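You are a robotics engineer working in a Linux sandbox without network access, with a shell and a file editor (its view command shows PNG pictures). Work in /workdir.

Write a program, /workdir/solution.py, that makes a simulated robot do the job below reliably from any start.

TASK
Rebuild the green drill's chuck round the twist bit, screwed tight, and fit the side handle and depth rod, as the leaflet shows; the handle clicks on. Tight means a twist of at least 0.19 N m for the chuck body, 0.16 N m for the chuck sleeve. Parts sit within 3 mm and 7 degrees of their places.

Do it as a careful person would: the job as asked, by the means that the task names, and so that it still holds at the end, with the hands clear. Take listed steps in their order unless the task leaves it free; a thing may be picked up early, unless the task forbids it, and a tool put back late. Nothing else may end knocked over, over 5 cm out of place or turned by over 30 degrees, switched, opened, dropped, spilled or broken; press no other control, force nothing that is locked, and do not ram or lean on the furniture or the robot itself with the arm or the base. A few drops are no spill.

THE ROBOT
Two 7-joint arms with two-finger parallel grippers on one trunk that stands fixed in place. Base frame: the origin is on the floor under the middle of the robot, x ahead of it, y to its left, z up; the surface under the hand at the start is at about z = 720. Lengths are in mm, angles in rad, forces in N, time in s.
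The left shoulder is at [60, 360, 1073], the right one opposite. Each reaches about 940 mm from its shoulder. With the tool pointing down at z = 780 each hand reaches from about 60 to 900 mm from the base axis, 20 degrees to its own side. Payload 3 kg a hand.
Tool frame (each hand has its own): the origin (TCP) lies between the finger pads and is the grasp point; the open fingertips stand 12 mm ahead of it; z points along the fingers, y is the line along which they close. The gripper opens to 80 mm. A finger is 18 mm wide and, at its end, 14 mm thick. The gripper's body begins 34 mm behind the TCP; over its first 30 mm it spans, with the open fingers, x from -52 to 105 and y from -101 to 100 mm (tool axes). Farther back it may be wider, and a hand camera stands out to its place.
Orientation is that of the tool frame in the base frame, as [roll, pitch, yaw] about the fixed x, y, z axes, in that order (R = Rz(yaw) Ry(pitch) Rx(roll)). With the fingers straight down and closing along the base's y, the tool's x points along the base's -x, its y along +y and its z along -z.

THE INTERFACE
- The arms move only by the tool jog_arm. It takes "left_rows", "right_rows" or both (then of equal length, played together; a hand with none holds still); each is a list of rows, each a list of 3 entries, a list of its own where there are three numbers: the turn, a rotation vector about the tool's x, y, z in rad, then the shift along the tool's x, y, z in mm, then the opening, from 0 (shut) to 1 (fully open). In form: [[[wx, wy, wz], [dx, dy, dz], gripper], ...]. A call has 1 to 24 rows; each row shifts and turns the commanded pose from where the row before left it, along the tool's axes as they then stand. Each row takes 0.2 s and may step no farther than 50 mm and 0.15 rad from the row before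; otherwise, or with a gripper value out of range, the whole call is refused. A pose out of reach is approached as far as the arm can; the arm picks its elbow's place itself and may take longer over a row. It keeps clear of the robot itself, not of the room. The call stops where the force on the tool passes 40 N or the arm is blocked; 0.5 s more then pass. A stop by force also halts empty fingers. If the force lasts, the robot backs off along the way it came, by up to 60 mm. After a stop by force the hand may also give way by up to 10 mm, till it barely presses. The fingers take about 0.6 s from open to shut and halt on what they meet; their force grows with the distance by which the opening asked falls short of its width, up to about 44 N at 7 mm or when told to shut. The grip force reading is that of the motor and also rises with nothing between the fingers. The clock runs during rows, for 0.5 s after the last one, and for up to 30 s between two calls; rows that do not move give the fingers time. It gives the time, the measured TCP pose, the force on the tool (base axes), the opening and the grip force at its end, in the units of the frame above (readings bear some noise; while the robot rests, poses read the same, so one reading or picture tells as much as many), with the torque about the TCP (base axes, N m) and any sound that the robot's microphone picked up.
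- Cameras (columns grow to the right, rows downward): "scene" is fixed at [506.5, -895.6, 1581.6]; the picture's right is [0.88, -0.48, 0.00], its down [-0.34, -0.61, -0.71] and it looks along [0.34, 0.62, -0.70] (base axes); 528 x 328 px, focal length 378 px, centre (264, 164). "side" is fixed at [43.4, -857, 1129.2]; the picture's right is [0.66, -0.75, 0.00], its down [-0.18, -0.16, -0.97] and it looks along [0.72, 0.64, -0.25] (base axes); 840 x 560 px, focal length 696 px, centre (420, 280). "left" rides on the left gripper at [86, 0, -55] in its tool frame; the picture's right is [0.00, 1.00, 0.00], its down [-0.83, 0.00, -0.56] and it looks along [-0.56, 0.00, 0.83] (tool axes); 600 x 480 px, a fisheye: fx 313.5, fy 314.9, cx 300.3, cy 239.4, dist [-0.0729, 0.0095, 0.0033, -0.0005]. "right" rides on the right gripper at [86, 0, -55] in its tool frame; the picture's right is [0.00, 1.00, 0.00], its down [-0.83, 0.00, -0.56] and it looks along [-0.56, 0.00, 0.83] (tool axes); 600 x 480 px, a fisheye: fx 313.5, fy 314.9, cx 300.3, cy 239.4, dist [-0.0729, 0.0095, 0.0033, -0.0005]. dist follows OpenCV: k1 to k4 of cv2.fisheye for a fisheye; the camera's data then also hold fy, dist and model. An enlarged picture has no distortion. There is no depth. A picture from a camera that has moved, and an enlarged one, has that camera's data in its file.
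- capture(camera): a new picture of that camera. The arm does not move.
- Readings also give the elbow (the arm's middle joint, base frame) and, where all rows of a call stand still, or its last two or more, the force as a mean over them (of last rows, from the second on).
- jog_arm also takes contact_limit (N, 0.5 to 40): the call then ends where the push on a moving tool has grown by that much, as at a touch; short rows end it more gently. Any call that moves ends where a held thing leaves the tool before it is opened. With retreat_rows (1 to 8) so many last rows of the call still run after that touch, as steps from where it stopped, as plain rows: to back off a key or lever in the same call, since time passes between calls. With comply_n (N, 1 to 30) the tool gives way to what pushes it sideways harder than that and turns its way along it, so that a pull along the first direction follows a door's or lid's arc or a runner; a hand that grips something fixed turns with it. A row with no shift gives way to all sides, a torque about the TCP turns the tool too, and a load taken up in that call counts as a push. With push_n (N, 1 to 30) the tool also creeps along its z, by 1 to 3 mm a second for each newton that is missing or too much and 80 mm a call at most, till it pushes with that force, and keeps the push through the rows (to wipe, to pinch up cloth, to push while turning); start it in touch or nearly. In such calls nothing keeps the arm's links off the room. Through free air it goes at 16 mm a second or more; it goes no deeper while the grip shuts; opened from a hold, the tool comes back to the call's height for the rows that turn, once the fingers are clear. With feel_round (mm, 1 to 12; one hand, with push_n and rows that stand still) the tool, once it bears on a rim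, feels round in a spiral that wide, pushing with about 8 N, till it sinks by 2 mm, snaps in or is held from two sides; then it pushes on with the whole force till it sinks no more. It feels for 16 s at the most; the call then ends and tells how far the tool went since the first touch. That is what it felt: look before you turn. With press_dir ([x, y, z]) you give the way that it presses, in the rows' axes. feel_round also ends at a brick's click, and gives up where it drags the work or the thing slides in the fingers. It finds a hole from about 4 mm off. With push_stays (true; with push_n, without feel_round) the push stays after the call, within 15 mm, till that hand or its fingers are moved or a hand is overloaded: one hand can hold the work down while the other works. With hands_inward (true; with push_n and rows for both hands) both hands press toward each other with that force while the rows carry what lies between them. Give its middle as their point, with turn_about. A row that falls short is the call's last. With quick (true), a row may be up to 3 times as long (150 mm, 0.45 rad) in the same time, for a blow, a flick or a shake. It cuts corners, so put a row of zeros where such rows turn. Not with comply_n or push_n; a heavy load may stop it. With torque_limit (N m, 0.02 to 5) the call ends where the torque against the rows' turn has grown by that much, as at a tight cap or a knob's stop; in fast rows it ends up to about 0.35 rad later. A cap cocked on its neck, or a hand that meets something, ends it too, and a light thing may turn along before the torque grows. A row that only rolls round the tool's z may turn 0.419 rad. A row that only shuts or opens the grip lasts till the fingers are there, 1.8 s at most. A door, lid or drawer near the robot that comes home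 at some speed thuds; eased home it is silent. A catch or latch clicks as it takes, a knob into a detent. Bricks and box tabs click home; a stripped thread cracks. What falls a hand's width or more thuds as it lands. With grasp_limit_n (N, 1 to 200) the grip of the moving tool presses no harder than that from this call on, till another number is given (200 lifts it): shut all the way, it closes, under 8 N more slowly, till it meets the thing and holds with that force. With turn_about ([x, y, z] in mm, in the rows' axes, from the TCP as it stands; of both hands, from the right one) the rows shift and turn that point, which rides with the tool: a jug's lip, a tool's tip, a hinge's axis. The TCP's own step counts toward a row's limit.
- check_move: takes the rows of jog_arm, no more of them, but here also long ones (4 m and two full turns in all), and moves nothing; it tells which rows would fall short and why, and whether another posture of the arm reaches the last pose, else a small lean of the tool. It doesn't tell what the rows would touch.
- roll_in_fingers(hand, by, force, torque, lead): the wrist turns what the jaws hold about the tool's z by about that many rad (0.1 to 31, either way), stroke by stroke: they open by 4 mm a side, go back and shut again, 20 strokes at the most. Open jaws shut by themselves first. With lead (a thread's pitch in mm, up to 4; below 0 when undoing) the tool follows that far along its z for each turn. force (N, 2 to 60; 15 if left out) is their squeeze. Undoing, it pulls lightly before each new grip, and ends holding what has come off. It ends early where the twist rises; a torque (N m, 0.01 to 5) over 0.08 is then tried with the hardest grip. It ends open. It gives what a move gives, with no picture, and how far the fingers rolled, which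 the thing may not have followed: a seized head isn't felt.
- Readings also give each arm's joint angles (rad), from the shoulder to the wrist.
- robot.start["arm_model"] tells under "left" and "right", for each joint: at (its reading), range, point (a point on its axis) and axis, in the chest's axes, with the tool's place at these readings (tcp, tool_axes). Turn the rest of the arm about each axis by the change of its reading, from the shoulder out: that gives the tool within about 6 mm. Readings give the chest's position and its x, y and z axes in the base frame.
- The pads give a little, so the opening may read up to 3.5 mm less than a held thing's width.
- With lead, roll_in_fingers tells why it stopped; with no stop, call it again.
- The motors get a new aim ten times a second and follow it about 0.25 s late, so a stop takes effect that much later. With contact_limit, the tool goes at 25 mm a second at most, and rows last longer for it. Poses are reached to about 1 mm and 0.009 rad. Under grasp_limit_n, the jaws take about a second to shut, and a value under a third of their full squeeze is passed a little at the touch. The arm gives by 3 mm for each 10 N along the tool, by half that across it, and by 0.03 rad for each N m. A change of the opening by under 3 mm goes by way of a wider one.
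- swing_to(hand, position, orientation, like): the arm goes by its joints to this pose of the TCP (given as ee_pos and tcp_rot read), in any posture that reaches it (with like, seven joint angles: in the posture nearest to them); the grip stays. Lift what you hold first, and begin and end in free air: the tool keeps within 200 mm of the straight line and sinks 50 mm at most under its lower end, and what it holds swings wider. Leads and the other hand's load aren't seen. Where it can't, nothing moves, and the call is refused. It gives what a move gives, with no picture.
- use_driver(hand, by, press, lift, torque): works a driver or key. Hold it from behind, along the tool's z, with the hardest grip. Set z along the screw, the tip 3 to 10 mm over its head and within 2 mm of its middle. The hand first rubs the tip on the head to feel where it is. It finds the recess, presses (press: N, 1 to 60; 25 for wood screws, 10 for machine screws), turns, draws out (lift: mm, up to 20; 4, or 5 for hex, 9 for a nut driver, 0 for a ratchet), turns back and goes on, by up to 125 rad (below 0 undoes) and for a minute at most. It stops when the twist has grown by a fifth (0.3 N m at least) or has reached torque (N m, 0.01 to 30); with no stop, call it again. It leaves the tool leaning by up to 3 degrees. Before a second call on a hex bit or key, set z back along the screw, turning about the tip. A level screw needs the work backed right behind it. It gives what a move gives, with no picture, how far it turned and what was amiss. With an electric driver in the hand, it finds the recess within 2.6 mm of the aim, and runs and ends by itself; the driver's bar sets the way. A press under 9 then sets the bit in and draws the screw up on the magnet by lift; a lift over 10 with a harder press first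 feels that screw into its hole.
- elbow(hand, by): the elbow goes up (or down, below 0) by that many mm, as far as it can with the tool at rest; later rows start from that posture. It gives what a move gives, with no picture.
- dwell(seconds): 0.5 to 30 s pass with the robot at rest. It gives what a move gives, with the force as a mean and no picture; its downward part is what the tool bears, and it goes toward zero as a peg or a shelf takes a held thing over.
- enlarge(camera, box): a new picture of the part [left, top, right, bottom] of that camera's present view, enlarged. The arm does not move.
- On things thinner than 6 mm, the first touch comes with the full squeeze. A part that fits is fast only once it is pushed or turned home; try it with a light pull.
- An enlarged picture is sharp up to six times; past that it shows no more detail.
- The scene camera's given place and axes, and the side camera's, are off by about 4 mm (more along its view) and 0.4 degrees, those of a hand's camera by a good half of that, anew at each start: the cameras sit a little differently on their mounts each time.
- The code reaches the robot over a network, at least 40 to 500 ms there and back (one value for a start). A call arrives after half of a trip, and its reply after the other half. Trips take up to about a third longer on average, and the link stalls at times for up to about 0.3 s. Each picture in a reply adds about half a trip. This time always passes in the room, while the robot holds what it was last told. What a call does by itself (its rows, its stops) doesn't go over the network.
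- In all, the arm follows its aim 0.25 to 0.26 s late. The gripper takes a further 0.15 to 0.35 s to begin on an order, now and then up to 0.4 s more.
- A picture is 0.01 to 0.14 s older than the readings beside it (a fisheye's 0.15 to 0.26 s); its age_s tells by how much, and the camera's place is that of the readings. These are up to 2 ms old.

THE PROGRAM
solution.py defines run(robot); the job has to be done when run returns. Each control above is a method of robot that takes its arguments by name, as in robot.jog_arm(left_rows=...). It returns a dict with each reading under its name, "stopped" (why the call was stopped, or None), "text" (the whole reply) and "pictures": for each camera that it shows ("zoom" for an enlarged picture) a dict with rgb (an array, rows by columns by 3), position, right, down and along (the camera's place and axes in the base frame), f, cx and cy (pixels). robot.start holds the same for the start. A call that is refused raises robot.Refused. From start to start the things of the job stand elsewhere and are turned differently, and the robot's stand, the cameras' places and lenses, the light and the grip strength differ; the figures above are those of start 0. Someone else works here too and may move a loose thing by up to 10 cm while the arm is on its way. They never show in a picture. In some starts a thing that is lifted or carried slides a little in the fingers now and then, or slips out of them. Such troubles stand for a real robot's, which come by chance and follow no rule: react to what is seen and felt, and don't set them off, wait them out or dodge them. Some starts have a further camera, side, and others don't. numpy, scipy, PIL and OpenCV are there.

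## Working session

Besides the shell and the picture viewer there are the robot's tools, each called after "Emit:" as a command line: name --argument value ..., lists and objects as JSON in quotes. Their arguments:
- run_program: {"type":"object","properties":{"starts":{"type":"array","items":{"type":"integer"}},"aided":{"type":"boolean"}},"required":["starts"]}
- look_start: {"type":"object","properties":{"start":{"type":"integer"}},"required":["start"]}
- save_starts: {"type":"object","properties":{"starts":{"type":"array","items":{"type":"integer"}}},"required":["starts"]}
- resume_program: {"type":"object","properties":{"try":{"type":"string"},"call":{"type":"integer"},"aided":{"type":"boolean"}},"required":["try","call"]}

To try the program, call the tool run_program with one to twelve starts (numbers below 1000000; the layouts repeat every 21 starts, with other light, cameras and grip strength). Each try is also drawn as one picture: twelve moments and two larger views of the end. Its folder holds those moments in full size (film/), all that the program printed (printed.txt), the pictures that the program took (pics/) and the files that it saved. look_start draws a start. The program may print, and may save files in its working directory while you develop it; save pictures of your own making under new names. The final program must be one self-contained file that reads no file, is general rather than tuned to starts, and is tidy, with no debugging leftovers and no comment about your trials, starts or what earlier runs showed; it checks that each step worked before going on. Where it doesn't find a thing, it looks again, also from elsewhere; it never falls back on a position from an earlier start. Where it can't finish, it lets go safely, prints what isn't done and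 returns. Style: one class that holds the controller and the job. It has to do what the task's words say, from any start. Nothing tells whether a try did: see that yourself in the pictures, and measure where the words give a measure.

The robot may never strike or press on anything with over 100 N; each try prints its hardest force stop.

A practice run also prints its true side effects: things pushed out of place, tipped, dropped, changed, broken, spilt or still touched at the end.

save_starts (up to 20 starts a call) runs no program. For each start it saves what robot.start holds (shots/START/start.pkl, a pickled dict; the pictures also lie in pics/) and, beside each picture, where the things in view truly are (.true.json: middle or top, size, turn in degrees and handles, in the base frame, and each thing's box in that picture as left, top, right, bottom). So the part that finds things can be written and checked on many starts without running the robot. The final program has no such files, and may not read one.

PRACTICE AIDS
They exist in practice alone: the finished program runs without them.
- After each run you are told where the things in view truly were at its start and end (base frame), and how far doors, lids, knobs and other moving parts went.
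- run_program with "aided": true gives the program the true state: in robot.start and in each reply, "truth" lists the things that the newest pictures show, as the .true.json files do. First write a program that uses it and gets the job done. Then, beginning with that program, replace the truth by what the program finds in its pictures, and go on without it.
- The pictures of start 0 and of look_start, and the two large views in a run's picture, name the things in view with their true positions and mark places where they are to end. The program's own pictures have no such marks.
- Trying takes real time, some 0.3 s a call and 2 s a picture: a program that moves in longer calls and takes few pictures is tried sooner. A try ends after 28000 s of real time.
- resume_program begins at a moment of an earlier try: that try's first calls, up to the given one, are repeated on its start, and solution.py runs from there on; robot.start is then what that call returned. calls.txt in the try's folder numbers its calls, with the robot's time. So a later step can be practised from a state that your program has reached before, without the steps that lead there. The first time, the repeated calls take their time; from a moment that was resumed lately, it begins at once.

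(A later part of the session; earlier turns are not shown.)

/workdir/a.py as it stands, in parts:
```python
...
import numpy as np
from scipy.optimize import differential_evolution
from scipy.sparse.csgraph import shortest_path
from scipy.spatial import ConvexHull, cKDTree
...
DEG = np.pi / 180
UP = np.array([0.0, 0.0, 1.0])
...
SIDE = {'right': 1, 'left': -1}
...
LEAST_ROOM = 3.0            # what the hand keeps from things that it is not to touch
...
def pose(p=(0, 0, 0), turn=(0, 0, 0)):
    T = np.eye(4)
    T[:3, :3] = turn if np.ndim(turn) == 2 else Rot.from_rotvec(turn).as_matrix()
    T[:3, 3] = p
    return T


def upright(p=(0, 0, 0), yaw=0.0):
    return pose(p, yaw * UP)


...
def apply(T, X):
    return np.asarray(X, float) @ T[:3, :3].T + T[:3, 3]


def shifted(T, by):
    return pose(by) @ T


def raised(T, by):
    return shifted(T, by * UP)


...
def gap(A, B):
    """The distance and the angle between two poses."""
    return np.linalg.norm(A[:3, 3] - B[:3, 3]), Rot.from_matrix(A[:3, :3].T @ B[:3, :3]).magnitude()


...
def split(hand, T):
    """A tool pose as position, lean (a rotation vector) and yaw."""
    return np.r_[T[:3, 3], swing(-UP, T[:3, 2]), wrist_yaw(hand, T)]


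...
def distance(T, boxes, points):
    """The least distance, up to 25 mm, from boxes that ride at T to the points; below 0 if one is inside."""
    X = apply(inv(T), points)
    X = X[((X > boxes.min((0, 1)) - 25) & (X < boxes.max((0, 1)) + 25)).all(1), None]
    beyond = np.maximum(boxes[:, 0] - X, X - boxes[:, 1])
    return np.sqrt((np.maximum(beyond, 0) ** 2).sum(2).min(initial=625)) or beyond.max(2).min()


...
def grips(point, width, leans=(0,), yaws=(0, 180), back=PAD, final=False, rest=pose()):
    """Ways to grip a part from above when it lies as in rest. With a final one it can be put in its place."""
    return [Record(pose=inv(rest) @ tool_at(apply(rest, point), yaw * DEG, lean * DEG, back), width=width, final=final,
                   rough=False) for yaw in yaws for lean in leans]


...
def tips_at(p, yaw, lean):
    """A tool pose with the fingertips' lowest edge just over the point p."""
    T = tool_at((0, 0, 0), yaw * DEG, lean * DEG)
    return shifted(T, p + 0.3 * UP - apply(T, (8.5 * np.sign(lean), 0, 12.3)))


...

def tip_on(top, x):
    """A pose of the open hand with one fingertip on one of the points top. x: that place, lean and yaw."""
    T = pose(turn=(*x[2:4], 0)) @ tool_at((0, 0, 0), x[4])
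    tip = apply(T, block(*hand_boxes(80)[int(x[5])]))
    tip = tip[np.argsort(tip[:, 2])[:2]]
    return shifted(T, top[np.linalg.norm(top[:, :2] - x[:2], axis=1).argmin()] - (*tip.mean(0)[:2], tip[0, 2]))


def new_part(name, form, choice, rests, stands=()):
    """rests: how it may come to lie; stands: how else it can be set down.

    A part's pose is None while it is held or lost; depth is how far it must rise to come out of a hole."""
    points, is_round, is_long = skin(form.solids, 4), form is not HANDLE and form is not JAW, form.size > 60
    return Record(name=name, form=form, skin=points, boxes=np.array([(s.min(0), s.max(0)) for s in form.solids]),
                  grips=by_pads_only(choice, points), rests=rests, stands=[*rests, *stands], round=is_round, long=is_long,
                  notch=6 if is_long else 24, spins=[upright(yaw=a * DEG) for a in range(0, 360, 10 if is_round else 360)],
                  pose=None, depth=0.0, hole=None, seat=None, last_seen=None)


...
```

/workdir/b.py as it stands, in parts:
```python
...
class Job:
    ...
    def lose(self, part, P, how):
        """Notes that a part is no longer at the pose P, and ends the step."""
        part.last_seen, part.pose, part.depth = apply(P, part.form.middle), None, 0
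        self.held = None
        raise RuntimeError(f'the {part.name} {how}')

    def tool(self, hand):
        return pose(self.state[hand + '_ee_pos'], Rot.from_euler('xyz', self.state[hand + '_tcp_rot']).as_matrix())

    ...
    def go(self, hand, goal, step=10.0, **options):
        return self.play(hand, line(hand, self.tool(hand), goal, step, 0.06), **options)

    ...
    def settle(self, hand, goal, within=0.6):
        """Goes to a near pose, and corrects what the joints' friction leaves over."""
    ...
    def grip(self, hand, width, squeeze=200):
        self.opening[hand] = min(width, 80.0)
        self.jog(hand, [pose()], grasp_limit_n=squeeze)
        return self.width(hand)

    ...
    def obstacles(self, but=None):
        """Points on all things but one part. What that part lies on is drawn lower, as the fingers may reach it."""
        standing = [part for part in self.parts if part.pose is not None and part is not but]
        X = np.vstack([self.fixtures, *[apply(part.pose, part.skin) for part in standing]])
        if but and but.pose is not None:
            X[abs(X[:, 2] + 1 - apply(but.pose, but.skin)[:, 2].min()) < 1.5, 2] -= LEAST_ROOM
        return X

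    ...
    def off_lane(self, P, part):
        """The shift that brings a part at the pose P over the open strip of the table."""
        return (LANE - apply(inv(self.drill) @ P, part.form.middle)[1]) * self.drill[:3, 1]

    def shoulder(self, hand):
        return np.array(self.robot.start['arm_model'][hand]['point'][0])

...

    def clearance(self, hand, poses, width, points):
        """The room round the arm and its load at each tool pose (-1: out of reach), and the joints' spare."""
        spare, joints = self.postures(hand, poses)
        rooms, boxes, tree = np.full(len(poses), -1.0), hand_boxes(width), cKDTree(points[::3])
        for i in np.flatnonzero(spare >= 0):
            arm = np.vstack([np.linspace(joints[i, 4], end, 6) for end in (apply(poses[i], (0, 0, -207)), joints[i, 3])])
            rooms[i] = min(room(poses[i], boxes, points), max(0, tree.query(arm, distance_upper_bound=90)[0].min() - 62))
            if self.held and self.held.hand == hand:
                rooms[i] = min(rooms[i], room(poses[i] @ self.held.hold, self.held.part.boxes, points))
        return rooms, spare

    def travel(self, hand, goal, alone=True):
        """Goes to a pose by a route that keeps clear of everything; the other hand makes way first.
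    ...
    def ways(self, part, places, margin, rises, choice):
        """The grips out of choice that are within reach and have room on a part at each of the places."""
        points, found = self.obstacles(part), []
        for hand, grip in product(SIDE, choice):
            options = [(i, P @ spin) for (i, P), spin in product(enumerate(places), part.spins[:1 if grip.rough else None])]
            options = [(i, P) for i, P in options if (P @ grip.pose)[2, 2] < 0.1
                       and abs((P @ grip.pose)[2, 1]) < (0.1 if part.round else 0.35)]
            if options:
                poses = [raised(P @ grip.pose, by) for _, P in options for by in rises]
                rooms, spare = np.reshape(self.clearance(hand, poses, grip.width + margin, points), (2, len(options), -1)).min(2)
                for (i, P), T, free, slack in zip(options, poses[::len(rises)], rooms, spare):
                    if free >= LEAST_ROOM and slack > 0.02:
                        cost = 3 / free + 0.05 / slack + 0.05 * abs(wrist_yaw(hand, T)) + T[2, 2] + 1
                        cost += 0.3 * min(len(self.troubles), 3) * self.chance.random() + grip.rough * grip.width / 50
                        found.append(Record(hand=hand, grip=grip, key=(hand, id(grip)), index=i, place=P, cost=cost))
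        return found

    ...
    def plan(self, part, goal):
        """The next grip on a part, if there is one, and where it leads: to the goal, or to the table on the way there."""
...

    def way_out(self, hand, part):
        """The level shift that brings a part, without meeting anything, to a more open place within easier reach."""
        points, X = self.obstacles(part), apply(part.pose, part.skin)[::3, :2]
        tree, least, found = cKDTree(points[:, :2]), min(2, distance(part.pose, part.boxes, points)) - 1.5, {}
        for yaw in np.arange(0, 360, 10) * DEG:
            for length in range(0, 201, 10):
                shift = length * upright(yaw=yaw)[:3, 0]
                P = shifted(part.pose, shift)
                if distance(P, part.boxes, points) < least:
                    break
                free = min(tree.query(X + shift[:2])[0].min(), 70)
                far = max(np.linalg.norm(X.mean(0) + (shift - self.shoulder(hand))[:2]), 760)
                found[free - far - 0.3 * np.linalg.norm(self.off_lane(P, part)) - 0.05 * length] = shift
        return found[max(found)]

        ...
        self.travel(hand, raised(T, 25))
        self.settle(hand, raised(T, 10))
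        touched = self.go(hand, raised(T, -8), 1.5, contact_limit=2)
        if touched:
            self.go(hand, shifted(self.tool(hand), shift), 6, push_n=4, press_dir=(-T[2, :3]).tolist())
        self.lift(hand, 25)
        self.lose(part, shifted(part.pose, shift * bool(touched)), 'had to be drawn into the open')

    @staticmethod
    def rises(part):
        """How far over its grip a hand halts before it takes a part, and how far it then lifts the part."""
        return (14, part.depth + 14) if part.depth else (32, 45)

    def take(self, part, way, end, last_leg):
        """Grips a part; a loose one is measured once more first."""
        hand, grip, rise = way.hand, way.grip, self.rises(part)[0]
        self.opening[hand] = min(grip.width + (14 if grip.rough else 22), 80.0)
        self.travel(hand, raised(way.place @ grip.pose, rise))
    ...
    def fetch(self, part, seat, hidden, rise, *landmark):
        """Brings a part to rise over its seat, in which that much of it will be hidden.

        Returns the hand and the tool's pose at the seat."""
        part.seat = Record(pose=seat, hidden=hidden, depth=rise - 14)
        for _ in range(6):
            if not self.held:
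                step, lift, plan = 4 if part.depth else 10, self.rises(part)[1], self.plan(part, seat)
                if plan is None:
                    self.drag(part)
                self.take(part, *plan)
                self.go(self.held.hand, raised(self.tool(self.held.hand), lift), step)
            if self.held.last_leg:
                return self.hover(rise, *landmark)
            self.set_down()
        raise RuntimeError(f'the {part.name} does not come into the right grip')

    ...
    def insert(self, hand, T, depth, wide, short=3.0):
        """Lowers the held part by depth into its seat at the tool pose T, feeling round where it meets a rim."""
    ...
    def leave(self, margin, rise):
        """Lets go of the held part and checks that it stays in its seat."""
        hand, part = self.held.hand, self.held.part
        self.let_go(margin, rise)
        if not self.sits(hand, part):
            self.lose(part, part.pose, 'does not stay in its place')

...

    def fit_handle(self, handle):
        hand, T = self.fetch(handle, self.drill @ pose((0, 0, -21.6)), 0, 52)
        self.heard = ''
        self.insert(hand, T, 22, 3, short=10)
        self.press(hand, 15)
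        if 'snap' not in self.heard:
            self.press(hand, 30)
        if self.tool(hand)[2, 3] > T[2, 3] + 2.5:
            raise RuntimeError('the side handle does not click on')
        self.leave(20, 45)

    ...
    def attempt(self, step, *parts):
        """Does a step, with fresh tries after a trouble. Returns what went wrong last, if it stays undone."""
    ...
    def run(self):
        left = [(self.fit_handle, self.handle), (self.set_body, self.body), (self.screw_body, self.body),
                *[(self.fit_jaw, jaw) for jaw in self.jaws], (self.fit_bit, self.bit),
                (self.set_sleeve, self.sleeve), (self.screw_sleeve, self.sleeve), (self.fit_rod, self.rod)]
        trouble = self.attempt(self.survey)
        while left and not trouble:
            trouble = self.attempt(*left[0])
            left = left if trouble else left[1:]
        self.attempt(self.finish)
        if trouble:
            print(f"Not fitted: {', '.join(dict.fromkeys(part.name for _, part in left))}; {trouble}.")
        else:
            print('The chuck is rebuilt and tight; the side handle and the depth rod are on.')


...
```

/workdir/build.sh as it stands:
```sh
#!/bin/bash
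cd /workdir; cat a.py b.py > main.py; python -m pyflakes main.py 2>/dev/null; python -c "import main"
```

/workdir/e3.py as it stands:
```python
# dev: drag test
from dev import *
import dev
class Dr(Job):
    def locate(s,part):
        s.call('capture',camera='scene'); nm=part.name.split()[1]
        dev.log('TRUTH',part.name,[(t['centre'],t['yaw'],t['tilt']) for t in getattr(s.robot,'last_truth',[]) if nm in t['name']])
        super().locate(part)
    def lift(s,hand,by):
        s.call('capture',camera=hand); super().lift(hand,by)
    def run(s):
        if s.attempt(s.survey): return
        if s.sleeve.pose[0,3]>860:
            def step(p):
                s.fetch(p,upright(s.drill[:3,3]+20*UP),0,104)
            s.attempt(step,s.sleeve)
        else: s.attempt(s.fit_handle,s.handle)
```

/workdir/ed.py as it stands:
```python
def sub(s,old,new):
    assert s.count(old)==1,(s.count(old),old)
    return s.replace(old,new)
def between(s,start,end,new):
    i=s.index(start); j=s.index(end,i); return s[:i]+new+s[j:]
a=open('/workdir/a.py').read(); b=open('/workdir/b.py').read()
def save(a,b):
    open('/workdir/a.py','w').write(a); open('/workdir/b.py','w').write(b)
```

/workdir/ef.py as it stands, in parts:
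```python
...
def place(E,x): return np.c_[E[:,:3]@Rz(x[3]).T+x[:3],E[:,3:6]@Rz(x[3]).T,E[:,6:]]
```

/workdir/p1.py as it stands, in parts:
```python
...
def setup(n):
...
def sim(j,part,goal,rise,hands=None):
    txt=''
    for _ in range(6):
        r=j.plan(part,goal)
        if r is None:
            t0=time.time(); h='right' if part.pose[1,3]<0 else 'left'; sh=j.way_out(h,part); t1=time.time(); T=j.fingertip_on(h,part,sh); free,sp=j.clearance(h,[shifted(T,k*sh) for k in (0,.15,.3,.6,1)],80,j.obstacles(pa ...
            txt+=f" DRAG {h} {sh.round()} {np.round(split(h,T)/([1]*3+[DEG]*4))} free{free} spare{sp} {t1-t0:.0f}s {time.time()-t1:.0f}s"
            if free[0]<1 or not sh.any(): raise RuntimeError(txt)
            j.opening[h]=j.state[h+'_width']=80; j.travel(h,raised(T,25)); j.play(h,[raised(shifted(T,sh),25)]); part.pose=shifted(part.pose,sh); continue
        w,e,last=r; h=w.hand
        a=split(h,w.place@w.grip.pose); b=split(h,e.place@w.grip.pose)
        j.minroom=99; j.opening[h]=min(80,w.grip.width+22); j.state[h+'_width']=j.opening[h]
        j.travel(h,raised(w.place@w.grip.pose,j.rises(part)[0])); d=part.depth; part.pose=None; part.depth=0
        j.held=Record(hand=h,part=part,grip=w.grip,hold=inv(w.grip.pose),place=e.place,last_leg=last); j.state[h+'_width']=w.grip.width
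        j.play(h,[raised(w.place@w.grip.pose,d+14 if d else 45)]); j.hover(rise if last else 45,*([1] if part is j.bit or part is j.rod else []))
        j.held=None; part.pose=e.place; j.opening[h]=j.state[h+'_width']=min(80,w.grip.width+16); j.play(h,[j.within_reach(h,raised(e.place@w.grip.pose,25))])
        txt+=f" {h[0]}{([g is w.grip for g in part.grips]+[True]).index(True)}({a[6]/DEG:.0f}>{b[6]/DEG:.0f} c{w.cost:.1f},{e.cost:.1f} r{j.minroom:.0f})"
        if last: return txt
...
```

```bash
cd /workdir && cat > p7.py <<'EOF'
from p1 import *
j=setup(4); s=j.sleeve; r=j.rod
def show(W): 
    for w in sorted(W,key=lambda w:w.cost)[:3]: print('  ',w.hand,[g is w.grip for g in r.grips].index(True),np.round(split(w.hand,w.place@w.grip.pose)/([1]*3+[DEG]*4)),round(w.cost,2),np.round(j.clearance(w.hand,[w.place@w.grip.pose],20,j.obstacles(r)),2).T)
for tilt,az in product((8,15,22),(40,60,75,90)):
    P=pose(apply(s.pose,(0,0,29)),tilt*DEG*np.array([np.sin(az*DEG),-np.cos(az*DEG),0]))@pose((0,0,-7))
    print('end',tilt,az); show(j.ways(r,[P],10,(0,45),r.grips[:3]))
EOF
export OMP_NUM_THREADS=1 OPENBLAS_NUM_THREADS=1; time python p7.py
```

```text
end 8 40
   right 1 [ 870. -138.  857.   50.  -13.    0.   82.] 1.03 [[5.86 0.51]]
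   right 2 [ 870. -139.  857.   57.  -14.    0.   83.] 1.04 [[7.  0.5]]
   right 0 [ 870. -138.  858.   43.  -12.    0.   82.] 1.1 [[4.29 0.5 ]]
end 8 60
   right 0 [ 874. -142.  858.   44.  -10.    0.   81.] 0.8 [[8.73 0.4 ]]
   right 1 [ 874. -142.  857.   51.  -11.    0.   81.] 0.85 [[10.07  0.42]]
   right 2 [ 874. -142.  857.   58.  -12.    0.   81.] 0.93 [[11.45  0.41]]
end 8 75
   right 0 [ 878. -143.  858.   45.   -9.    0.   80.] 0.77 [[12.4   0.29]]
   right 1 [ 878. -143.  857.   52.  -10.    0.   80.] 0.83 [[13.49  0.31]]
   right 2 [ 877. -143.  857.   57.  -20.    0.   70.] 0.93 [[10.77  0.57]]
end 8 90
   right 1 [ 881. -144.  857.   50.  -16.    0.   69.] 0.88 [[9.26 0.48]]
   right 2 [ 881. -144.  857.   57.  -19.    0.   69.] 0.88 [[12.93  0.51]]
   right 1 [ 882. -144.  857.   52.   -8.    0.   79.] 1.18 [[16.67  0.13]]
end 15 40
end 15 60
   right 0 [ 867. -153.  855.   49.  -20.    0.   71.] 0.76 [[10.8  0.7]]
   right 0 [ 867. -153.  855.   51.  -13.    0.   82.] 0.8 [[10.74  0.56]]
   right 1 [ 867. -153.  854.   56.  -22.    0.   71.] 0.93 [[10.12  0.69]]
end 15 75
   right 0 [ 874. -156.  855.   50.  -17.    0.   70.] 0.7 [[18.13  0.59]]
   right 0 [ 874. -156.  855.   52.  -10.    0.   80.] 0.75 [[17.48  0.39]]
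   right 1 [ 874. -156.  854.   57.  -20.    0.   69.] 0.94 [[10.22  0.6 ]]
end 15 90
   right 0 [ 881. -157.  855.   50.  -14.    0.   68.] 0.7 [[23.09  0.44]]
   right 1 [ 881. -157.  854.   57.  -17.    0.   68.] 0.91 [[11.85  0.47]]
end 22 40
end 22 60
   right 0 [ 861. -164.  850.   55.  -23.    0.   71.] 1.06 [[6.95 0.75]]
end 22 75
   right 0 [ 871. -168.  850.   59.  -12.    0.   81.] 0.95 [[11.42  0.44]]
   right 0 [ 871. -168.  850.   57.  -19.    0.   69.] 0.97 [[9.2  0.62]]
end 22 90
real	0m13.950s
user	0m13.031s
sys	0m0.486s
```

```bash
cd /workdir && cat > /tmp/e.py <<'EOF'
import sys; sys.path.insert(0,'/workdir')
from ed import *
a=sub(a,"from scipy.optimize import differential_evolution\n","")
a=between(a,"def tip_on(top, x):","def new_part(name","")
b=between(b,"    def way_out(self, hand, part):","    @staticmethod\n    def rises",'''    def way_out(self, part):
        """The level shift that brings a part, without meeting anything, to a more open place within easier reach."""
        points, X = self.obstacles(part), apply(part.pose, part.skin)[::3, :2]
        tree, least, found = cKDTree(points[:, :2]), min(2, distance(part.pose, part.boxes, points)) - 1.5, {}
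        for yaw in np.arange(0, 360, 10) * DEG:
            for length in range(0, 201, 10):
                shift = length * upright(yaw=yaw)[:3, 0]
                P = shifted(part.pose, shift)
                if distance(P, part.boxes, points) < least:
                    break
                free = min(tree.query(X + shift[:2])[0].min(), 70)
                far = min(np.linalg.norm(X.mean(0) + (shift - self.shoulder(hand))[:2]) for hand in SIDE)
                found[free - max(far, 760) - 0.3 * np.linalg.norm(self.off_lane(P, part)) - 0.05 * length] = shift
        return found[max(found)]

    def fingertip_on(self, part, shift):
        """The hand and the tool's pose with which one fingertip has most room to draw a part by the shift."""
        X, points, found = apply(part.pose, part.skin), self.obstacles(part), {}
        top = X[X[:, 2] > X[:, 2].max() - 1].mean(0)
        poses = [tips_at(top, yaw, lean) @ pose((0, side, 0))
                 for yaw, lean, side in product(range(0, 360, 15), (-45, -22, 0, 22), (-47, 47))]
        for hand in SIDE:
            path = [shifted(T, share * shift) for T in poses for share in (0, 0.25, 0.5, 1)]
            rooms, spare = np.reshape(self.clearance(hand, path, 80, points), (2, len(poses), -1)).min(2)
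            found.update({3 / free + 0.05 / slack + T[2, 2]: (hand, T)
                          for T, free, slack in zip(poses, rooms, spare) if free > LEAST_ROOM and slack > 0.02})
        if part.depth or not shift.any() or not found:
            raise RuntimeError(f'the {part.name} cannot be reached where it lies')
        return found[min(found)]

    def drag(self, part):
        """Draws a part that cannot be gripped into the open, with one fingertip pressed on its top."""
        shift = self.way_out(part)
        hand, T = self.fingertip_on(part, shift)
        self.opening[hand] = 80.0
        self.travel(hand, raised(T, 20))
        self.go(hand, raised(T, -7), 1.5, contact_limit=2)
        touched = abs(self.tool(hand) - T)[2, 3] < 4
        if touched:
            self.go(hand, shifted(self.tool(hand), shift), 6, push_n=4, press_dir=(-T[2, :3]).tolist())
        self.lift(hand, 25)
        self.lose(part, shifted(part.pose, shift * touched), 'had to be drawn into the open')

''')
b=sub(b,"""        part.seat = Record(pose=seat, hidden=hidden, depth=rise - 14)
        for _ in range(6):
""","""        part.seat, held = Record(pose=seat, hidden=hidden, depth=rise - 14), self.held
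        if held and held.last_leg:
            ends = [end for end in self.ways(part, [seat], 10, (6, 18), [held.grip]) if end.hand == held.hand]
            held.place = min(ends, key=lambda end: end.cost).place if ends else seat
        for _ in range(6):
""")
b=sub(b,"""    def fit_handle(self, handle):""",'''    def rake_sleeve(self, rod):
        """If no hand can grip the sleeve, draws it out with the rod set into its hole, and puts the rod back."""
        sleeve = self.sleeve
        if not self.ways(sleeve, [sleeve.pose], 22, (0, 45), sleeve.grips):
            shift = self.way_out(sleeve)
            onward = shift / max(1, np.linalg.norm(shift))
            hook = pose(raised(sleeve.pose, 29)[:3, 3], 13 * DEG * np.cross(UP, onward)) @ pose((0, 0, -7))
            if self.held or self.plan(rod, hook):
                hand, T = self.fetch(rod, hook, 0, 45)
                self.settle(hand, raised(T, 22), 1)
                if self.go(hand, T, 3, contact_limit=4) and gap(self.tool(hand), T)[0] > 7:
                    raise RuntimeError('the depth rod does not go into the chuck sleeve')
                self.go(hand, shifted(T, shift), 6)
                sleeve.pose = shifted(sleeve.pose, shift - 6 * onward)
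                self.lift(hand, 30)
        if self.held:
            hand, T = self.fetch(rod, rod.hole.pose, rod.hole.hidden, 45)
            self.insert(hand, T, 30, 3, short=5)
            self.leave(16, 20)
            rod.depth = rod.hole.depth
        rod.seat = None

    def fit_handle(self, handle):''')
b=sub(b,"""        left = [(self.fit_handle, self.handle), (self.set_body, self.body), (self.screw_body, self.body),
                *[(self.fit_jaw, jaw) for jaw in self.jaws], (self.fit_bit, self.bit),
""","""        left = [(self.rake_sleeve, self.rod), (self.fit_handle, self.handle), (self.set_body, self.body),
                (self.screw_body, self.body), *[(self.fit_jaw, jaw) for jaw in self.jaws], (self.fit_bit, self.bit),
""")
save(a,b)
s=open('/workdir/p1.py').read()
s=sub(s,"h='right' if part.pose[1,3]<0 else 'left'; sh=j.way_out(h,part); t1=time.time(); T=j.fingertip_on(h,part,sh)","sh=j.way_out(part); t1=time.time(); h,T=j.fingertip_on(part,sh)")
open('/workdir/p1.py','w').write(s)
s=open('/workdir/e3.py').read()
s=sub(s,"""            def step(p):
""","""            s.attempt(s.rake_sleeve,s.rod)
            def step(p):
""")
open('/workdir/e3.py','w').write(s)
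EOF
python /tmp/e.py && ./build.sh; export OMP_NUM_THREADS=1 OPENBLAS_NUM_THREADS=1; ONLY=handle timeout 560 python p1.py 20
```

```text
20 26s rows119 handle DRAG left [-200.    0.    0.] [ 731.   79.  762.    0.    0.    0. -105.] free[13.4  15.04 15.04 15.04 15.04] spare[0.9  1.06 1.16 1.04 0.79] 1s 8s r1(173>70 c0.9,0.5 r13)
```

Emit:
run_program --starts '[4,25]' --aided true

```text
start 4: the program ran to its end; ended at 172 s after 73 calls; force stops 0; side effects: dr rod is still touched; picture: runs/022_start4/film.png
truly, at the start (base frame, mm): chuck jaw middle [775.0, 231.0, 761.0], turned -90.0 degrees; chuck jaw middle [775.0, 181.0, 761.0], turned -90.0 degrees; chuck jaw middle [775.0, 131.0, 761.0], turned -90.0 degrees; lacing twist bit middle [825.0, 180.0, 772.0], turned -90.0 degrees; depth rod middle [825.0, 120.0, 787.0], turned -90.0 degrees; side handle middle [647.0, -76.0, 735.0], turned -56.0 degrees; chuck body middle [797.0, -316.0, 736.0], turned 0.0 degrees; chuck sleeve middle [882.0, -126.0, 738.0], turned 10.0 degrees
truly, at the end (base frame, mm): chuck jaw middle [775.0, 231.0, 761.0], turned -90.0 degrees; chuck jaw middle [775.0, 181.0, 761.0], turned -90.0 degrees; chuck jaw middle [775.0, 131.0, 761.0], turned -90.0 degrees; lacing twist bit middle [825.0, 180.0, 772.0], turned -90.0 degrees; depth rod middle [776.0, -79.0, 1128.0], turned -120.0 degrees; side handle middle [647.0, -76.0, 735.0], turned -56.0 degrees; chuck body middle [797.0, -316.0, 736.0], turned 0.0 degrees; chuck sleeve middle [729.0, -444.0, 738.0], turned 40.0 degrees
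#52 t=0 Trouble: the right hand has no free way.
#66 t=0 Trouble: the right hand has no free way.
#68 t=0 Trouble: the right hand has no free way.
#70 t=0 Trouble: the right hand has no free way.

start 25: the program ran to its end; ended at 220 s after 93 calls; force stops 0; side effects: dr rod on the floor; dr sleeve is still touched; picture: runs/022_start25/film.png
truly, at the start (base frame, mm): chuck jaw middle [775.0, 231.0, 761.0], turned -90.0 degrees; chuck jaw middle [775.0, 181.0, 761.0], turned -90.0 degrees; chuck jaw middle [775.0, 131.0, 761.0], turned -90.0 degrees; lacing twist bit middle [825.0, 180.0, 772.0], turned -90.0 degrees; depth rod middle [825.0, 120.0, 787.0], turned -90.0 degrees; side handle middle [647.0, -76.0, 735.0], turned -56.0 degrees; chuck body middle [797.0, -316.0, 736.0], turned 0.0 degrees; chuck sleeve middle [882.0, -126.0, 738.0], turned 10.0 degrees; spare burr middle [825.0, 240.0, 756.0], turned -90.0 degrees
truly, at the end (base frame, mm): chuck jaw middle [775.0, 231.0, 761.0], turned -90.0 degrees; chuck jaw middle [775.0, 181.0, 761.0], turned -90.0 degrees; chuck jaw middle [775.0, 131.0, 761.0], turned -90.0 degrees; lacing twist bit middle [825.0, 180.0, 772.0], turned -90.0 degrees; depth rod middle [370.0, -122.0, 6.0], turned -142.0 degrees; side handle middle [647.0, -76.0, 735.0], turned -56.0 degrees; chuck body middle [797.0, -316.0, 736.0], turned 0.0 degrees; chuck sleeve middle [779.0, -81.0, 1082.0], turned -142.0 degrees
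#53 t=0 Trouble: the right hand has no free way.
#68 t=0 Trouble: the right hand has no free way.
#70 t=0 Trouble: the right hand has no free way.
#72 t=0 Trouble: the right hand has no free way.
#75 t=177.9 Trouble: the depth rod slipped out of the fingers.
```

```bash
cd /workdir && cut -c1-230 runs/022_start4/log.txt | sed -n 20,75p; echo; cut -c1-230 runs/022_start25/log.txt | sed -n 30,80p
```

```text
#27 t=44.5 travel<look_closely  right=15 p=[779.6 -81.5 994.6] F=[-0.1 0.5 -0.2] Mz=-0.01 w=80.2  
  fit 29 look_closely NOSE [780.28 -79.58 939.53] yaw-88.9 tilt0.0 share=0.93 
  plan depth rod right grip 0 at [824. 119. 841.  19. -33.   0.  30.] to [ 881. -152.  856.   48.  -14.    0.   68.] True 0.64 0.70 cpu4.7
  plan depth rod right grip 0 at [824. 119. 841.  19. -33.   0.  30.] to [ 881. -152.  856.   48.  -14.    0.   68.] True 0.64 0.70 cpu4.6
#30 t=65.2 travel<take  right=20 p=[824.9 119.9 856.0] F=[0.2 -0.4 -0.3] Mz=-0.01 w=28.3 cpu14.6 
#31 t=66.0 settle<take  right=1 p=[824.9 119.9 854.9] F=[0.5 -0.3 0.4] Mz=0.02 w=28.3  
#32 t=66.8 settle<take  right=1 p=[824.4 119.4 854.8] F=[-0.1 0.1 0.4] Mz=-0.01 w=28.3  
#33 t=68.2 take<fetch  right=3 cl=5 p=[824.4 119.2 841.9] F=[-0.5 -0.8 0.0] Mz=0.0 w=28.3  
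#34 t=69.4 grip<take  right=1 grasp_limit_n=200 p=[824.2 119.3 841.5] F=[-0.6 0.6 0.6] Mz=-0.02 w=5.4  
#35 t=72.2 fetch<rake_sleeve  right=11 p=[823.4 118.8 885.8] F=[-0.5 0.4 -0.1] Mz=0.01 w=5.4  
#36 t=76.5 travel<hover  right=9 p=[650.1 113.3 885.3] F=[0.2 0.1 -0.2] Mz=-0.01 w=5.4 cpu1.9 
  fit 39 check_hold ROD [653.57 115.21 767.26] yaw30.3 tilt0.5 share=0.95 err[ 2.   1.  -1.2] true yaw-90.0 tilt0 z[768.0, 893.0]
#40 t=87.9 travel<hover  right=24 p=[873.1 -178.2 926.4] F=[0.6 -0.2 -0.1] Mz=-0.05 w=5.4 cpu4.2 
#41 t=88.9 travel<hover  right=2 p=[881.5 -152.6 901.5] F=[-0.1 0.3 -0.8] Mz=-0.01 w=5.4  
#42 t=90.1 settle<rake_sleeve  right=3 p=[880.6 -152.0 878.9] F=[0.5 0.4 -0.2] Mz=-0.02 w=5.4  
#43 t=91.0 settle<rake_sleeve  right=1 p=[881.2 -153.1 878.6] F=[0.3 0.3 -0.6] Mz=-0.05 w=5.4  
#44 t=93.2 rake_sleeve  right=8 cl=4 p=[880.4 -152.4 855.6] F=[-1.4 -0.2 0.2] Mz=0.0 w=5.4  
#45 t=98.6 rake_sleeve  right=24 p=[881.5 -293.8 856.2] F=[-0.1 -0.5 -0.7] Mz=-0.01 w=5.4  
#46 t=101.2 rake_sleeve  right=10 p=[881.7 -352.6 856.0] F=[-1.2 -0.4 -1.4] Mz=0.04 w=5.4  
#48 t=102.8 lift<rake_sleeve  right=4 p=[881.6 -353.1 885.9] F=[0.2 0.1 -0.3] Mz=0.01 w=5.4  
#49 t=106.6 travel<hover  right=9 p=[659.9 -356.8 885.8] F=[-0.5 0.1 -1.2] Mz=0.0 w=5.4  
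  fit 52 check_hold ROD [ 662.38 -327.4   771.24] yaw69.4 tilt12.9 share=0.92 err[ 0.9  2.6 -0.8] true yaw-49.0 tilt13 z[770.0, 896.0]
>>> 52 Trouble: the right hand has no free way.
  fit 54 check_hold ROD [ 662.49 -327.2   770.99] yaw69.3 tilt13.0 share=0.95 err[ 1.   2.7 -1.1] true yaw-49.0 tilt13 z[770.0, 896.0]
#55 t=124.0 travel<hover  right=24 p=[646.2 -339.9 947.1] F=[-0.7 0.4 0.2] Mz=-0.02 w=5.4 cpu1.6 
#56 t=126.4 travel<hover  right=9 p=[858.5 -334.6 901.1] F=[0.3 0.6 0.1] Mz=0.01 w=5.4  
#57 t=127.6 settle<rake_sleeve  right=3 p=[859.4 -336.8 879.5] F=[0.2 -0.4 -0.9] Mz=0.0 w=5.4  
#58 t=128.4 settle<rake_sleeve  right=1 p=[858.9 -335.7 879.2] F=[-1.0 -0.2 0.3] Mz=0.0 w=5.4  
#59 t=130.6 rake_sleeve  right=8 cl=4 p=[859.7 -334.1 855.7] F=[-0.8 -0.9 0.4] Mz=-0.03 w=5.4  
#60 t=136.0 rake_sleeve  right=24 p=[749.8 -426.3 857.9] F=[1.2 -0.3 0.2] Mz=-0.03 w=5.4  
#61 t=138.7 rake_sleeve  right=10 p=[704.9 -465.5 858.0] F=[-1.2 -0.3 -0.7] Mz=0.06 w=5.4  
#63 t=140.3 lift<rake_sleeve  right=4 p=[704.6 -466.4 888.3] F=[0.1 0.4 -1.0] Mz=0.02 w=5.4  
  fit 66 check_hold ROD [ 727.68 -448.85  773.37] yaw-0.4 tilt12.6 share=0.95 err[ 3.6 -0.  -0.6] true yaw-119.0 tilt13 z[772.0, 898.0]
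>>> 66 Trouble: the right hand has no free way.
  fit 68 check_hold ROD [ 727.41 -449.14  773.32] yaw-0.6 tilt12.3 share=0.96 err[ 3.6 -0.1 -0.6] true yaw-119.0 tilt13 z[772.0, 898.0]
>>> 68 Trouble: the right hand has no free way.
  fit 70 check_hold ROD [ 727.04 -449.2   773.31] yaw-0.5 tilt12.0 share=0.96 err[ 3.6 -0.2 -0.6] true yaw-119.0 tilt12 z[772.0, 898.0]
>>> 70 Trouble: the right hand has no free way.
  fit 72 check_hold ROD [ 726.86 -449.22  773.33] yaw-0.4 tilt11.9 share=0.96 err[ 3.7 -0.2 -0.5] true yaw-119.0 tilt12 z[772.0, 898.0]
#73 t=172.1 travel<hover  right=22 p=[773.1 -79.1 1182.8] F=[0.1 -0.3 -0.7] Mz=0.0 w=5.5  
END t 172.1 cpu 76.139268892

#36 t=74.2 fetch<rake_sleeve  right=11 p=[824.0 118.3 883.7] F=[0.0 0.7 -0.7] Mz=-0.02 w=5.3  
#37 t=78.9 travel<hover  right=9 p=[649.7 116.9 883.1] F=[0.0 -0.2 -0.6] Mz=-0.01 w=5.3 cpu2.3 
  fit 40 check_hold ROD [653.48 120.19 766.4 ] yaw30.5 tilt0.8 share=0.97 err[ 2.   1.5 -1.1] true yaw-90.0 tilt0 z[768.0, 893.0]
#41 t=90.8 travel<hover  right=24 p=[869.7 -183.8 925.0] F=[-0.6 -0.7 -1.2] Mz=-0.01 w=5.3 cpu4.8 
#42 t=92.6 travel<hover  right=2 p=[877.1 -155.3 900.5] F=[0.1 0.2 0.2] Mz=-0.01 w=5.3  
#43 t=93.8 settle<rake_sleeve  right=3 p=[880.5 -154.7 876.7] F=[0.3 0.6 0.5] Mz=0.03 w=5.3  
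#44 t=95.4 settle<rake_sleeve  right=1 p=[878.8 -153.1 876.9] F=[0.2 -1.0 0.5] Mz=-0.02 w=5.3  
#45 t=97.7 rake_sleeve  right=8 cl=4 p=[878.4 -152.4 854.6] F=[0.3 0.3 -0.5] Mz=-0.01 w=5.3  
#46 t=103.1 rake_sleeve  right=24 p=[878.7 -294.7 855.2] F=[-0.2 1.0 -0.3] Mz=0.01 w=5.3  
#47 t=105.8 rake_sleeve  right=10 p=[879.2 -351.2 855.0] F=[0.3 -0.1 -0.5] Mz=0.0 w=5.3  
#49 t=107.7 lift<rake_sleeve  right=4 p=[880.1 -351.0 885.1] F=[-0.2 0.1 0.0] Mz=0.03 w=5.3  
#50 t=111.3 travel<hover  right=9 p=[659.9 -359.0 885.9] F=[0.7 -0.1 0.2] Mz=0.04 w=5.3  
  fit 53 check_hold ROD [ 661.56 -329.46  772.83] yaw69.4 tilt13.1 share=0.93 err[ 0.5  1.3 -0.3] true yaw-49.0 tilt12 z[771.0, 898.0]
>>> 53 Trouble: the right hand has no free way.
  fit 55 check_hold ROD [ 661.6  -329.27  772.87] yaw69.6 tilt13.4 share=0.91 err[ 0.4  1.2 -0.3] true yaw-49.0 tilt12 z[771.0, 898.0]
#56 t=129.3 travel<hover  right=24 p=[647.1 -338.3 945.4] F=[-0.1 -0.2 -0.2] Mz=0.0 w=5.3  
#57 t=131.9 travel<hover  right=9 p=[855.3 -334.0 901.3] F=[0.1 0.8 -0.4] Mz=0.0 w=5.3  
#58 t=133.2 settle<rake_sleeve  right=3 p=[862.1 -334.7 878.9] F=[-0.9 0.2 0.4] Mz=-0.03 w=5.3  
#59 t=134.0 settle<rake_sleeve  right=1 p=[858.0 -335.8 875.8] F=[-0.4 1.0 0.9] Mz=-0.03 w=5.3  
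#60 t=134.9 settle<rake_sleeve  right=1 p=[858.1 -335.5 877.2] F=[1.0 0.6 -0.9] Mz=-0.01 w=5.3  
#61 t=137.1 rake_sleeve  right=8 cl=4 p=[859.6 -334.1 855.3] F=[-0.2 0.6 -1.2] Mz=-0.02 w=5.3  
#62 t=142.6 rake_sleeve  right=24 p=[749.7 -424.2 854.3] F=[1.1 0.7 -0.4] Mz=0.01 w=5.3  
#63 t=145.2 rake_sleeve  right=10 p=[704.7 -463.5 855.8] F=[0.2 -1.0 -0.4] Mz=0.02 w=5.3  
#65 t=147.0 lift<rake_sleeve  right=4 p=[703.4 -463.2 885.5] F=[-0.3 0.1 -0.5] Mz=0.0 w=5.3  
  fit 68 check_hold ROD [ 726.48 -446.31  771.22] yaw-0.8 tilt12.8 share=0.97 err[ 2.1  0.5 -0.8] true yaw-120.0 tilt12 z[770.0, 896.0]
>>> 68 Trouble: the right hand has no free way.
  fit 70 check_hold ROD [ 726.27 -446.53  771.17] yaw-0.8 tilt12.6 share=0.97 err[ 2.1  0.5 -0.8] true yaw-120.0 tilt12 z[770.0, 896.0]
>>> 70 Trouble: the right hand has no free way.
  fit 72 check_hold ROD [ 726.21 -446.55  771.14] yaw-0.9 tilt12.5 share=0.96 err[ 2.2  0.4 -0.8] true yaw-120.0 tilt12 z[770.0, 896.0]
>>> 72 Trouble: the right hand has no free way.
  fit 74 check_hold ROD [ 726.12 -446.53  771.15] yaw-1.0 tilt12.4 share=0.97 err[ 2.2  0.4 -0.8] true yaw-120.0 tilt12 z[770.0, 896.0]
#75 t=177.9 travel<hover  right=22 p=[652.5 -91.3 1175.2] F=[0.6 0.8 0.6] Mz=-0.01 w=0.2  heard: thud thud | stopped in row 17: the held thing left the tool; the commanded pose is now the measured one
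>>> 75 Trouble: the depth rod slipped out of the fingers.
#76 t=179.5 grip<back_off  right=1 grasp_limit_n=200 p=[652.9 -91.7 1175.2] F=[-0.2 -0.2 0.0] Mz=0.01 w=10.1  heard: thud
  plan chuck sleeve right grip 0 at [ 732. -439.  739.  -52.    0.    0.   90.] to [780. -84. 978.  52.  -0.   0. -90.] True 1.17 0.72 cpu3.4
#77 t=188.8 travel<take  right=24 p=[722.8 -403.2 812.7] F=[-0.3 -1.6 -0.3] Mz=-0.01 w=64.8 cpu3.7 
#78 t=190.6 travel<take  right=6 p=[730.4 -439.1 770.4] F=[-0.8 0.1 0.6] Mz=-0.02 w=64.8  
  fit 80 take SLEEVE [ 728.67 -443.96  719.84] yaw90.0 tilt0.0 share=0.89 err[-0.3  0.  -0.2] true yaw38.0 tilt0 z[720.0, 756.0]
#81 t=193.2 settle<take  right=1 p=[729.9 -439.3 771.1] F=[-0.2 0.1 -0.2] Mz=0.01 w=64.8  
#82 t=194.1 settle<take  right=1 p=[728.8 -439.9 769.7] F=[-1.1 0.1 0.0] Mz=-0.04 w=64.8  
#83 t=194.9 settle<take  right=1 p=[728.9 -439.8 770.9] F=[0.5 0.0 0.1] Mz=0.0 w=64.8  
#84 t=195.8 settle<take  right=1 p=[728.2 -438.8 770.6] F=[0.0 -0.4 -0.3] Mz=-0.06 w=64.8  
#85 t=197.8 take<fetch  right=7 cl=5 p=[728.7 -439.4 739.3] F=[-1.3 -0.1 -0.8] Mz=0.02 w=64.8  
#86 t=199.6 grip<take  right=1 grasp_limit_n=200 p=[729.2 -439.4 739.1] F=[0.1 -0.2 0.0] Mz=0.02 w=42.1  
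#87 t=201.2 fetch  right=5 p=[731.0 -439.9 783.7] F=[-0.4 0.4 -1.7] Mz=-0.01 w=42.1  
#88 t=203.3 travel<hover  right=4 p=[662.9 -440.4 783.0] F=[0.3 -1.0 -0.8] Mz=-0.01 w=42.1  
  fit 90 check_hold SLEEVE [ 662.86 -445.64  762.99] yaw90.1 tilt0.5 share=0.93 err[-0.1 -0.5 -0. ] true yaw38.0 tilt0 z[763.0, 799.0]
#91 t=211.7 travel<hover  right=24 p=[658.5 -298.1 903.2] F=[0.0 -0.1 -2.1] Mz=0.01 w=42.1 cpu1.6 
#92 t=217.2 travel<hover  right=24 p=[655.4 -105.4 1070.3] F=[0.3 0.2 -1.5] Mz=0.02 w=42.1  
#93 t=220.2 travel<hover  right=12 p=[778.5 -84.5 1083.0] F=[0.7 0.0 -1.7] Mz=0.0 w=42.1  
END t 220.2 cpu 84.129985499
```

```bash
cd /workdir && cat > /tmp/e.py <<'EOF'
import sys; sys.path.insert(0,'/workdir')
from ed import *
b=sub(b,"def clearance(self, hand, poses, width, points):","def clearance(self, hand, poses, width, points, laden=True):")
b=sub(b,"            if self.held and self.held.hand == hand:\n                rooms[i]","            if laden and self.held and self.held.hand == hand:\n                rooms[i]")
b=sub(b,"""                rooms, spare = np.reshape(self.clearance(hand, poses, grip.width + margin, points), (2, len(options), -1)).min(2)
""","""                checked = self.clearance(hand, poses, grip.width + margin, points, laden=False)
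                rooms, spare = np.reshape(checked, (2, len(options), -1)).min(2)
""")
b=sub(b,"""            held.place = min(ends, key=lambda end: end.cost).place if ends else seat
""","""            held.place = min(ends, key=lambda end: end.cost, default=held).place
""")
save(a,b)
EOF
python /tmp/e.py && ./build.sh; cat > solution.py <<'EOF'
import sys; sys.path.insert(0,'/workdir')
import dev
def run(robot):
    dev.go(robot)
EOF
```

```text
(no output)
```

Emit:
run_program --starts '[4,20,1,10,13,16]' --aided true

```text
start 4: the program ran to its end; ended at 1259 s after 578 calls; force stops 0; side effects: none; picture: runs/023_start4/film.png
truly, at the start (base frame, mm): chuck jaw middle [775.0, 231.0, 761.0], turned -90.0 degrees; chuck jaw middle [775.0, 181.0, 761.0], turned -90.0 degrees; chuck jaw middle [775.0, 131.0, 761.0], turned -90.0 degrees; lacing twist bit middle [825.0, 180.0, 772.0], turned -90.0 degrees; depth rod middle [825.0, 120.0, 787.0], turned -90.0 degrees; side handle middle [647.0, -76.0, 735.0], turned -56.0 degrees; chuck body middle [797.0, -316.0, 736.0], turned 0.0 degrees; chuck sleeve middle [882.0, -126.0, 738.0], turned 10.0 degrees
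truly, at the end (base frame, mm): chuck jaw middle [784.0, -72.0, 978.0], turned 63.0 degrees; chuck jaw middle [771.0, -80.0, 978.0], turned -178.0 degrees; chuck jaw middle [784.0, -87.0, 978.0], turned -56.0 degrees; lacing twist bit middle [780.0, -80.0, 1009.0], turned 57.0 degrees; depth rod middle [781.0, -120.0, 969.0], turned -35.0 degrees; side handle middle [779.0, -35.0, 933.0], turned -89.0 degrees; chuck body middle [780.0, -80.0, 961.0], turned -57.0 degrees; chuck sleeve middle [780.0, -80.0, 973.0], turned 22.0 degrees
#289 t=603.0 Trouble: the twist bit slipped out of the fingers.
#299 t=0 rough 0.054080125 0.36792445
#445 t=958.9 Trouble: the depth rod slipped out of the fingers.
#473 t=1024.5 Trouble: the depth rod had to be moved into the open.
#509 t=0 Trouble: the depth rod is not where it was.
#578 t=1258.5 The chuck is rebuilt and tight; the side handle and the depth rod are on.

start 20: the program ran to its end; ended at 1228 s after 517 calls; force stops 0; side effects: none; picture: runs/023_start20/film.png
truly, at the start (base frame, mm): chuck jaw middle [775.0, 281.0, 761.0], turned -90.0 degrees; chuck jaw middle [775.0, 231.0, 761.0], turned -90.0 degrees; chuck jaw middle [775.0, 181.0, 761.0], turned -90.0 degrees; lacing twist bit middle [825.0, 230.0, 772.0], turned -90.0 degrees; depth rod middle [825.0, 170.0, 787.0], turned -90.0 degrees; side handle middle [822.0, 76.0, 735.0], turned 13.0 degrees; chuck body middle [700.0, -173.0, 736.0], turned -74.0 degrees; chuck sleeve middle [591.0, -185.0, 738.0], turned -120.0 degrees
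truly, at the end (base frame, mm): chuck jaw middle [786.0, -24.0, 978.0], turned 46.0 degrees; chuck jaw middle [772.0, -28.0, 978.0], turned 165.0 degrees; chuck jaw middle [782.0, -38.0, 978.0], turned -74.0 degrees; lacing twist bit middle [780.0, -29.0, 1009.0], turned -109.0 degrees; depth rod middle [779.0, -70.0, 969.0], turned 7.0 degrees; side handle middle [780.0, 15.0, 933.0], turned -91.0 degrees; chuck body middle [780.0, -30.0, 961.0], turned -74.0 degrees; chuck sleeve middle [780.0, -30.0, 973.0], turned 176.0 degrees
#38 t=91.0 Trouble: the side handle had to be drawn into the open.
#191 t=445.5 Trouble: the chuck jaw slipped out of the fingers.
#287 t=672.3 Trouble: the twist bit slipped out of the fingers.
#297 t=0 rough 0.02413583 0.48072928
#312 t=732.7 Trouble: the twist bit had to be moved into the open.
#324 t=0 rough 0.058855772 0.36349794
#496 t=1182.3 Trouble: the depth rod does not go in.
#517 t=1227.5 The chuck is rebuilt and tight; the side handle and the depth rod are on.

start 1: the program ran to its end; ended at 1065 s after 498 calls; force stops 0; side effects: dr bit on the floor; picture: runs/023_start1/film.png
truly, at the start (base frame, mm): chuck jaw middle [775.0, 281.0, 761.0], turned -90.0 degrees; chuck jaw middle [775.0, 231.0, 761.0], turned -90.0 degrees; chuck jaw middle [775.0, 181.0, 761.0], turned -90.0 degrees; lacing twist bit middle [825.0, 230.0, 772.0], turned -90.0 degrees; depth rod middle [825.0, 170.0, 787.0], turned -90.0 degrees; side handle middle [691.0, 372.0, 735.0], turned 16.0 degrees; chuck body middle [725.0, -301.0, 736.0], turned 74.0 degrees; chuck sleeve middle [637.0, -168.0, 738.0], turned -172.0 degrees
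truly, at the end (base frame, mm): chuck jaw middle [783.0, -23.0, 978.0], turned 70.0 degrees; chuck jaw middle [772.0, -32.0, 978.0], turned -170.0 degrees; chuck jaw middle [785.0, -37.0, 978.0], turned -50.0 degrees; lacing twist bit middle [275.0, -17.0, 27.0], turned 60.0 degrees; depth rod middle [780.0, -70.0, 969.0], turned -10.0 degrees; side handle middle [780.0, 15.0, 933.0], turned -90.0 degrees; chuck body middle [780.0, -30.0, 961.0], turned 70.0 degrees; chuck sleeve middle [780.0, -30.0, 974.0], turned -171.0 degrees
#159 t=312.9 Trouble: the chuck jaw slipped out of the fingers.
#211 t=423.4 Trouble: the chuck jaw slipped out of the fingers.
#297 t=603.1 Trouble: the twist bit slipped out of the fingers.
#307 t=0 rough 0.3418619 0.064073786
#331 t=710.4 Trouble: the twist bit does not go in.
#498 t=1065.0 The chuck is rebuilt and tight; the side handle and the depth rod are on.

start 10: the program ran to its end; ended at 1105 s after 460 calls; force stops 1, the hardest at 40 N; side effects: none; picture: runs/023_start10/film.png
truly, at the start (base frame, mm): chuck jaw middle [775.0, 181.0, 761.0], turned -90.0 degrees; chuck jaw middle [775.0, 131.0, 761.0], turned -90.0 degrees; chuck jaw middle [775.0, 81.0, 761.0], turned -90.0 degrees; lacing twist bit middle [825.0, 130.0, 772.0], turned -90.0 degrees; depth rod middle [825.0, 70.0, 787.0], turned -90.0 degrees; side handle middle [665.0, -21.0, 735.0], turned -88.0 degrees; chuck body middle [709.0, -385.0, 736.0], turned -148.0 degrees; chuck sleeve middle [679.0, -170.0, 738.0], turned -172.0 degrees
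truly, at the end (base frame, mm): chuck jaw middle [779.0, -121.0, 978.0], turned 100.0 degrees; chuck jaw middle [774.0, -135.0, 978.0], turned -140.0 degrees; chuck jaw middle [788.0, -133.0, 978.0], turned -20.0 degrees; lacing twist bit middle [780.0, -130.0, 1009.0], turned -51.0 degrees; depth rod middle [779.0, -170.0, 969.0], turned -22.0 degrees; side handle middle [781.0, -85.0, 933.0], turned -91.0 degrees; chuck body middle [780.0, -130.0, 961.0], turned -140.0 degrees; chuck sleeve middle [780.0, -130.0, 974.0], turned -31.0 degrees
#82 t=168.8 Trouble: the chuck body slipped out of the fingers.
#197 t=445.2 Trouble: the chuck jaw does not come between the fingers.
#206 t=0 into 0.8192771 [-0.74  0.49 -0.41]
#460 t=1104.5 The chuck is rebuilt and tight; the side handle and the depth rod are on.

start 13: the program ran to its end; ended at 850 s after 390 calls; force stops 0; side effects: none; picture: runs/023_start13/film.png
truly, at the start (base frame, mm): chuck jaw middle [775.0, 231.0, 761.0], turned -90.0 degrees; chuck jaw middle [775.0, 181.0, 761.0], turned -90.0 degrees; chuck jaw middle [775.0, 131.0, 761.0], turned -90.0 degrees; lacing twist bit middle [825.0, 180.0, 772.0], turned -90.0 degrees; depth rod middle [825.0, 120.0, 787.0], turned -90.0 degrees; side handle middle [660.0, 17.0, 735.0], turned 107.0 degrees; chuck body middle [631.0, -243.0, 736.0], turned -27.0 degrees; chuck sleeve middle [757.0, -411.0, 738.0], turned -129.0 degrees; spare burr middle [825.0, 240.0, 756.0], turned -90.0 degrees
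truly, at the end (base frame, mm): chuck jaw middle [780.0, -72.0, 978.0], turned 94.0 degrees; chuck jaw middle [773.0, -85.0, 978.0], turned -146.0 degrees; chuck jaw middle [787.0, -84.0, 978.0], turned -27.0 degrees; lacing twist bit middle [780.0, -81.0, 1009.0], turned -37.0 degrees; depth rod middle [780.0, -120.0, 969.0], turned -19.0 degrees; side handle middle [780.0, -35.0, 933.0], turned -90.0 degrees; chuck body middle [780.0, -80.0, 961.0], turned -27.0 degrees; chuck sleeve middle [780.0, -80.0, 973.0], turned 45.0 degrees
#390 t=850.1 The chuck is rebuilt and tight; the side handle and the depth rod are on.

start 16: the program ran to its end; ended at 938 s after 411 calls; force stops 0; side effects: none; picture: runs/023_start16/film.png
truly, at the start (base frame, mm): chuck jaw middle [775.0, 181.0, 761.0], turned -90.0 degrees; chuck jaw middle [775.0, 131.0, 761.0], turned -90.0 degrees; chuck jaw middle [775.0, 81.0, 761.0], turned -90.0 degrees; lacing twist bit middle [825.0, 130.0, 772.0], turned -90.0 degrees; depth rod middle [825.0, 70.0, 787.0], turned -90.0 degrees; side handle middle [671.0, 128.0, 735.0], turned 105.0 degrees; chuck body middle [631.0, -190.0, 736.0], turned -43.0 degrees; chuck sleeve middle [766.0, -365.0, 738.0], turned -19.0 degrees
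truly, at the end (base frame, mm): chuck jaw middle [782.0, -122.0, 978.0], turned 76.0 degrees; chuck jaw middle [772.0, -132.0, 978.0], turned -164.0 degrees; chuck jaw middle [786.0, -135.0, 978.0], turned -42.0 degrees; lacing twist bit middle [780.0, -129.0, 1009.0], turned -64.0 degrees; depth rod middle [780.0, -169.0, 969.0], turned -21.0 degrees; side handle middle [781.0, -85.0, 933.0], turned -91.0 degrees; chuck body middle [780.0, -130.0, 961.0], turned -44.0 degrees; chuck sleeve middle [780.0, -130.0, 973.0], turned -3.0 degrees
#411 t=938.3 The chuck is rebuilt and tight; the side handle and the depth rod are on.
```

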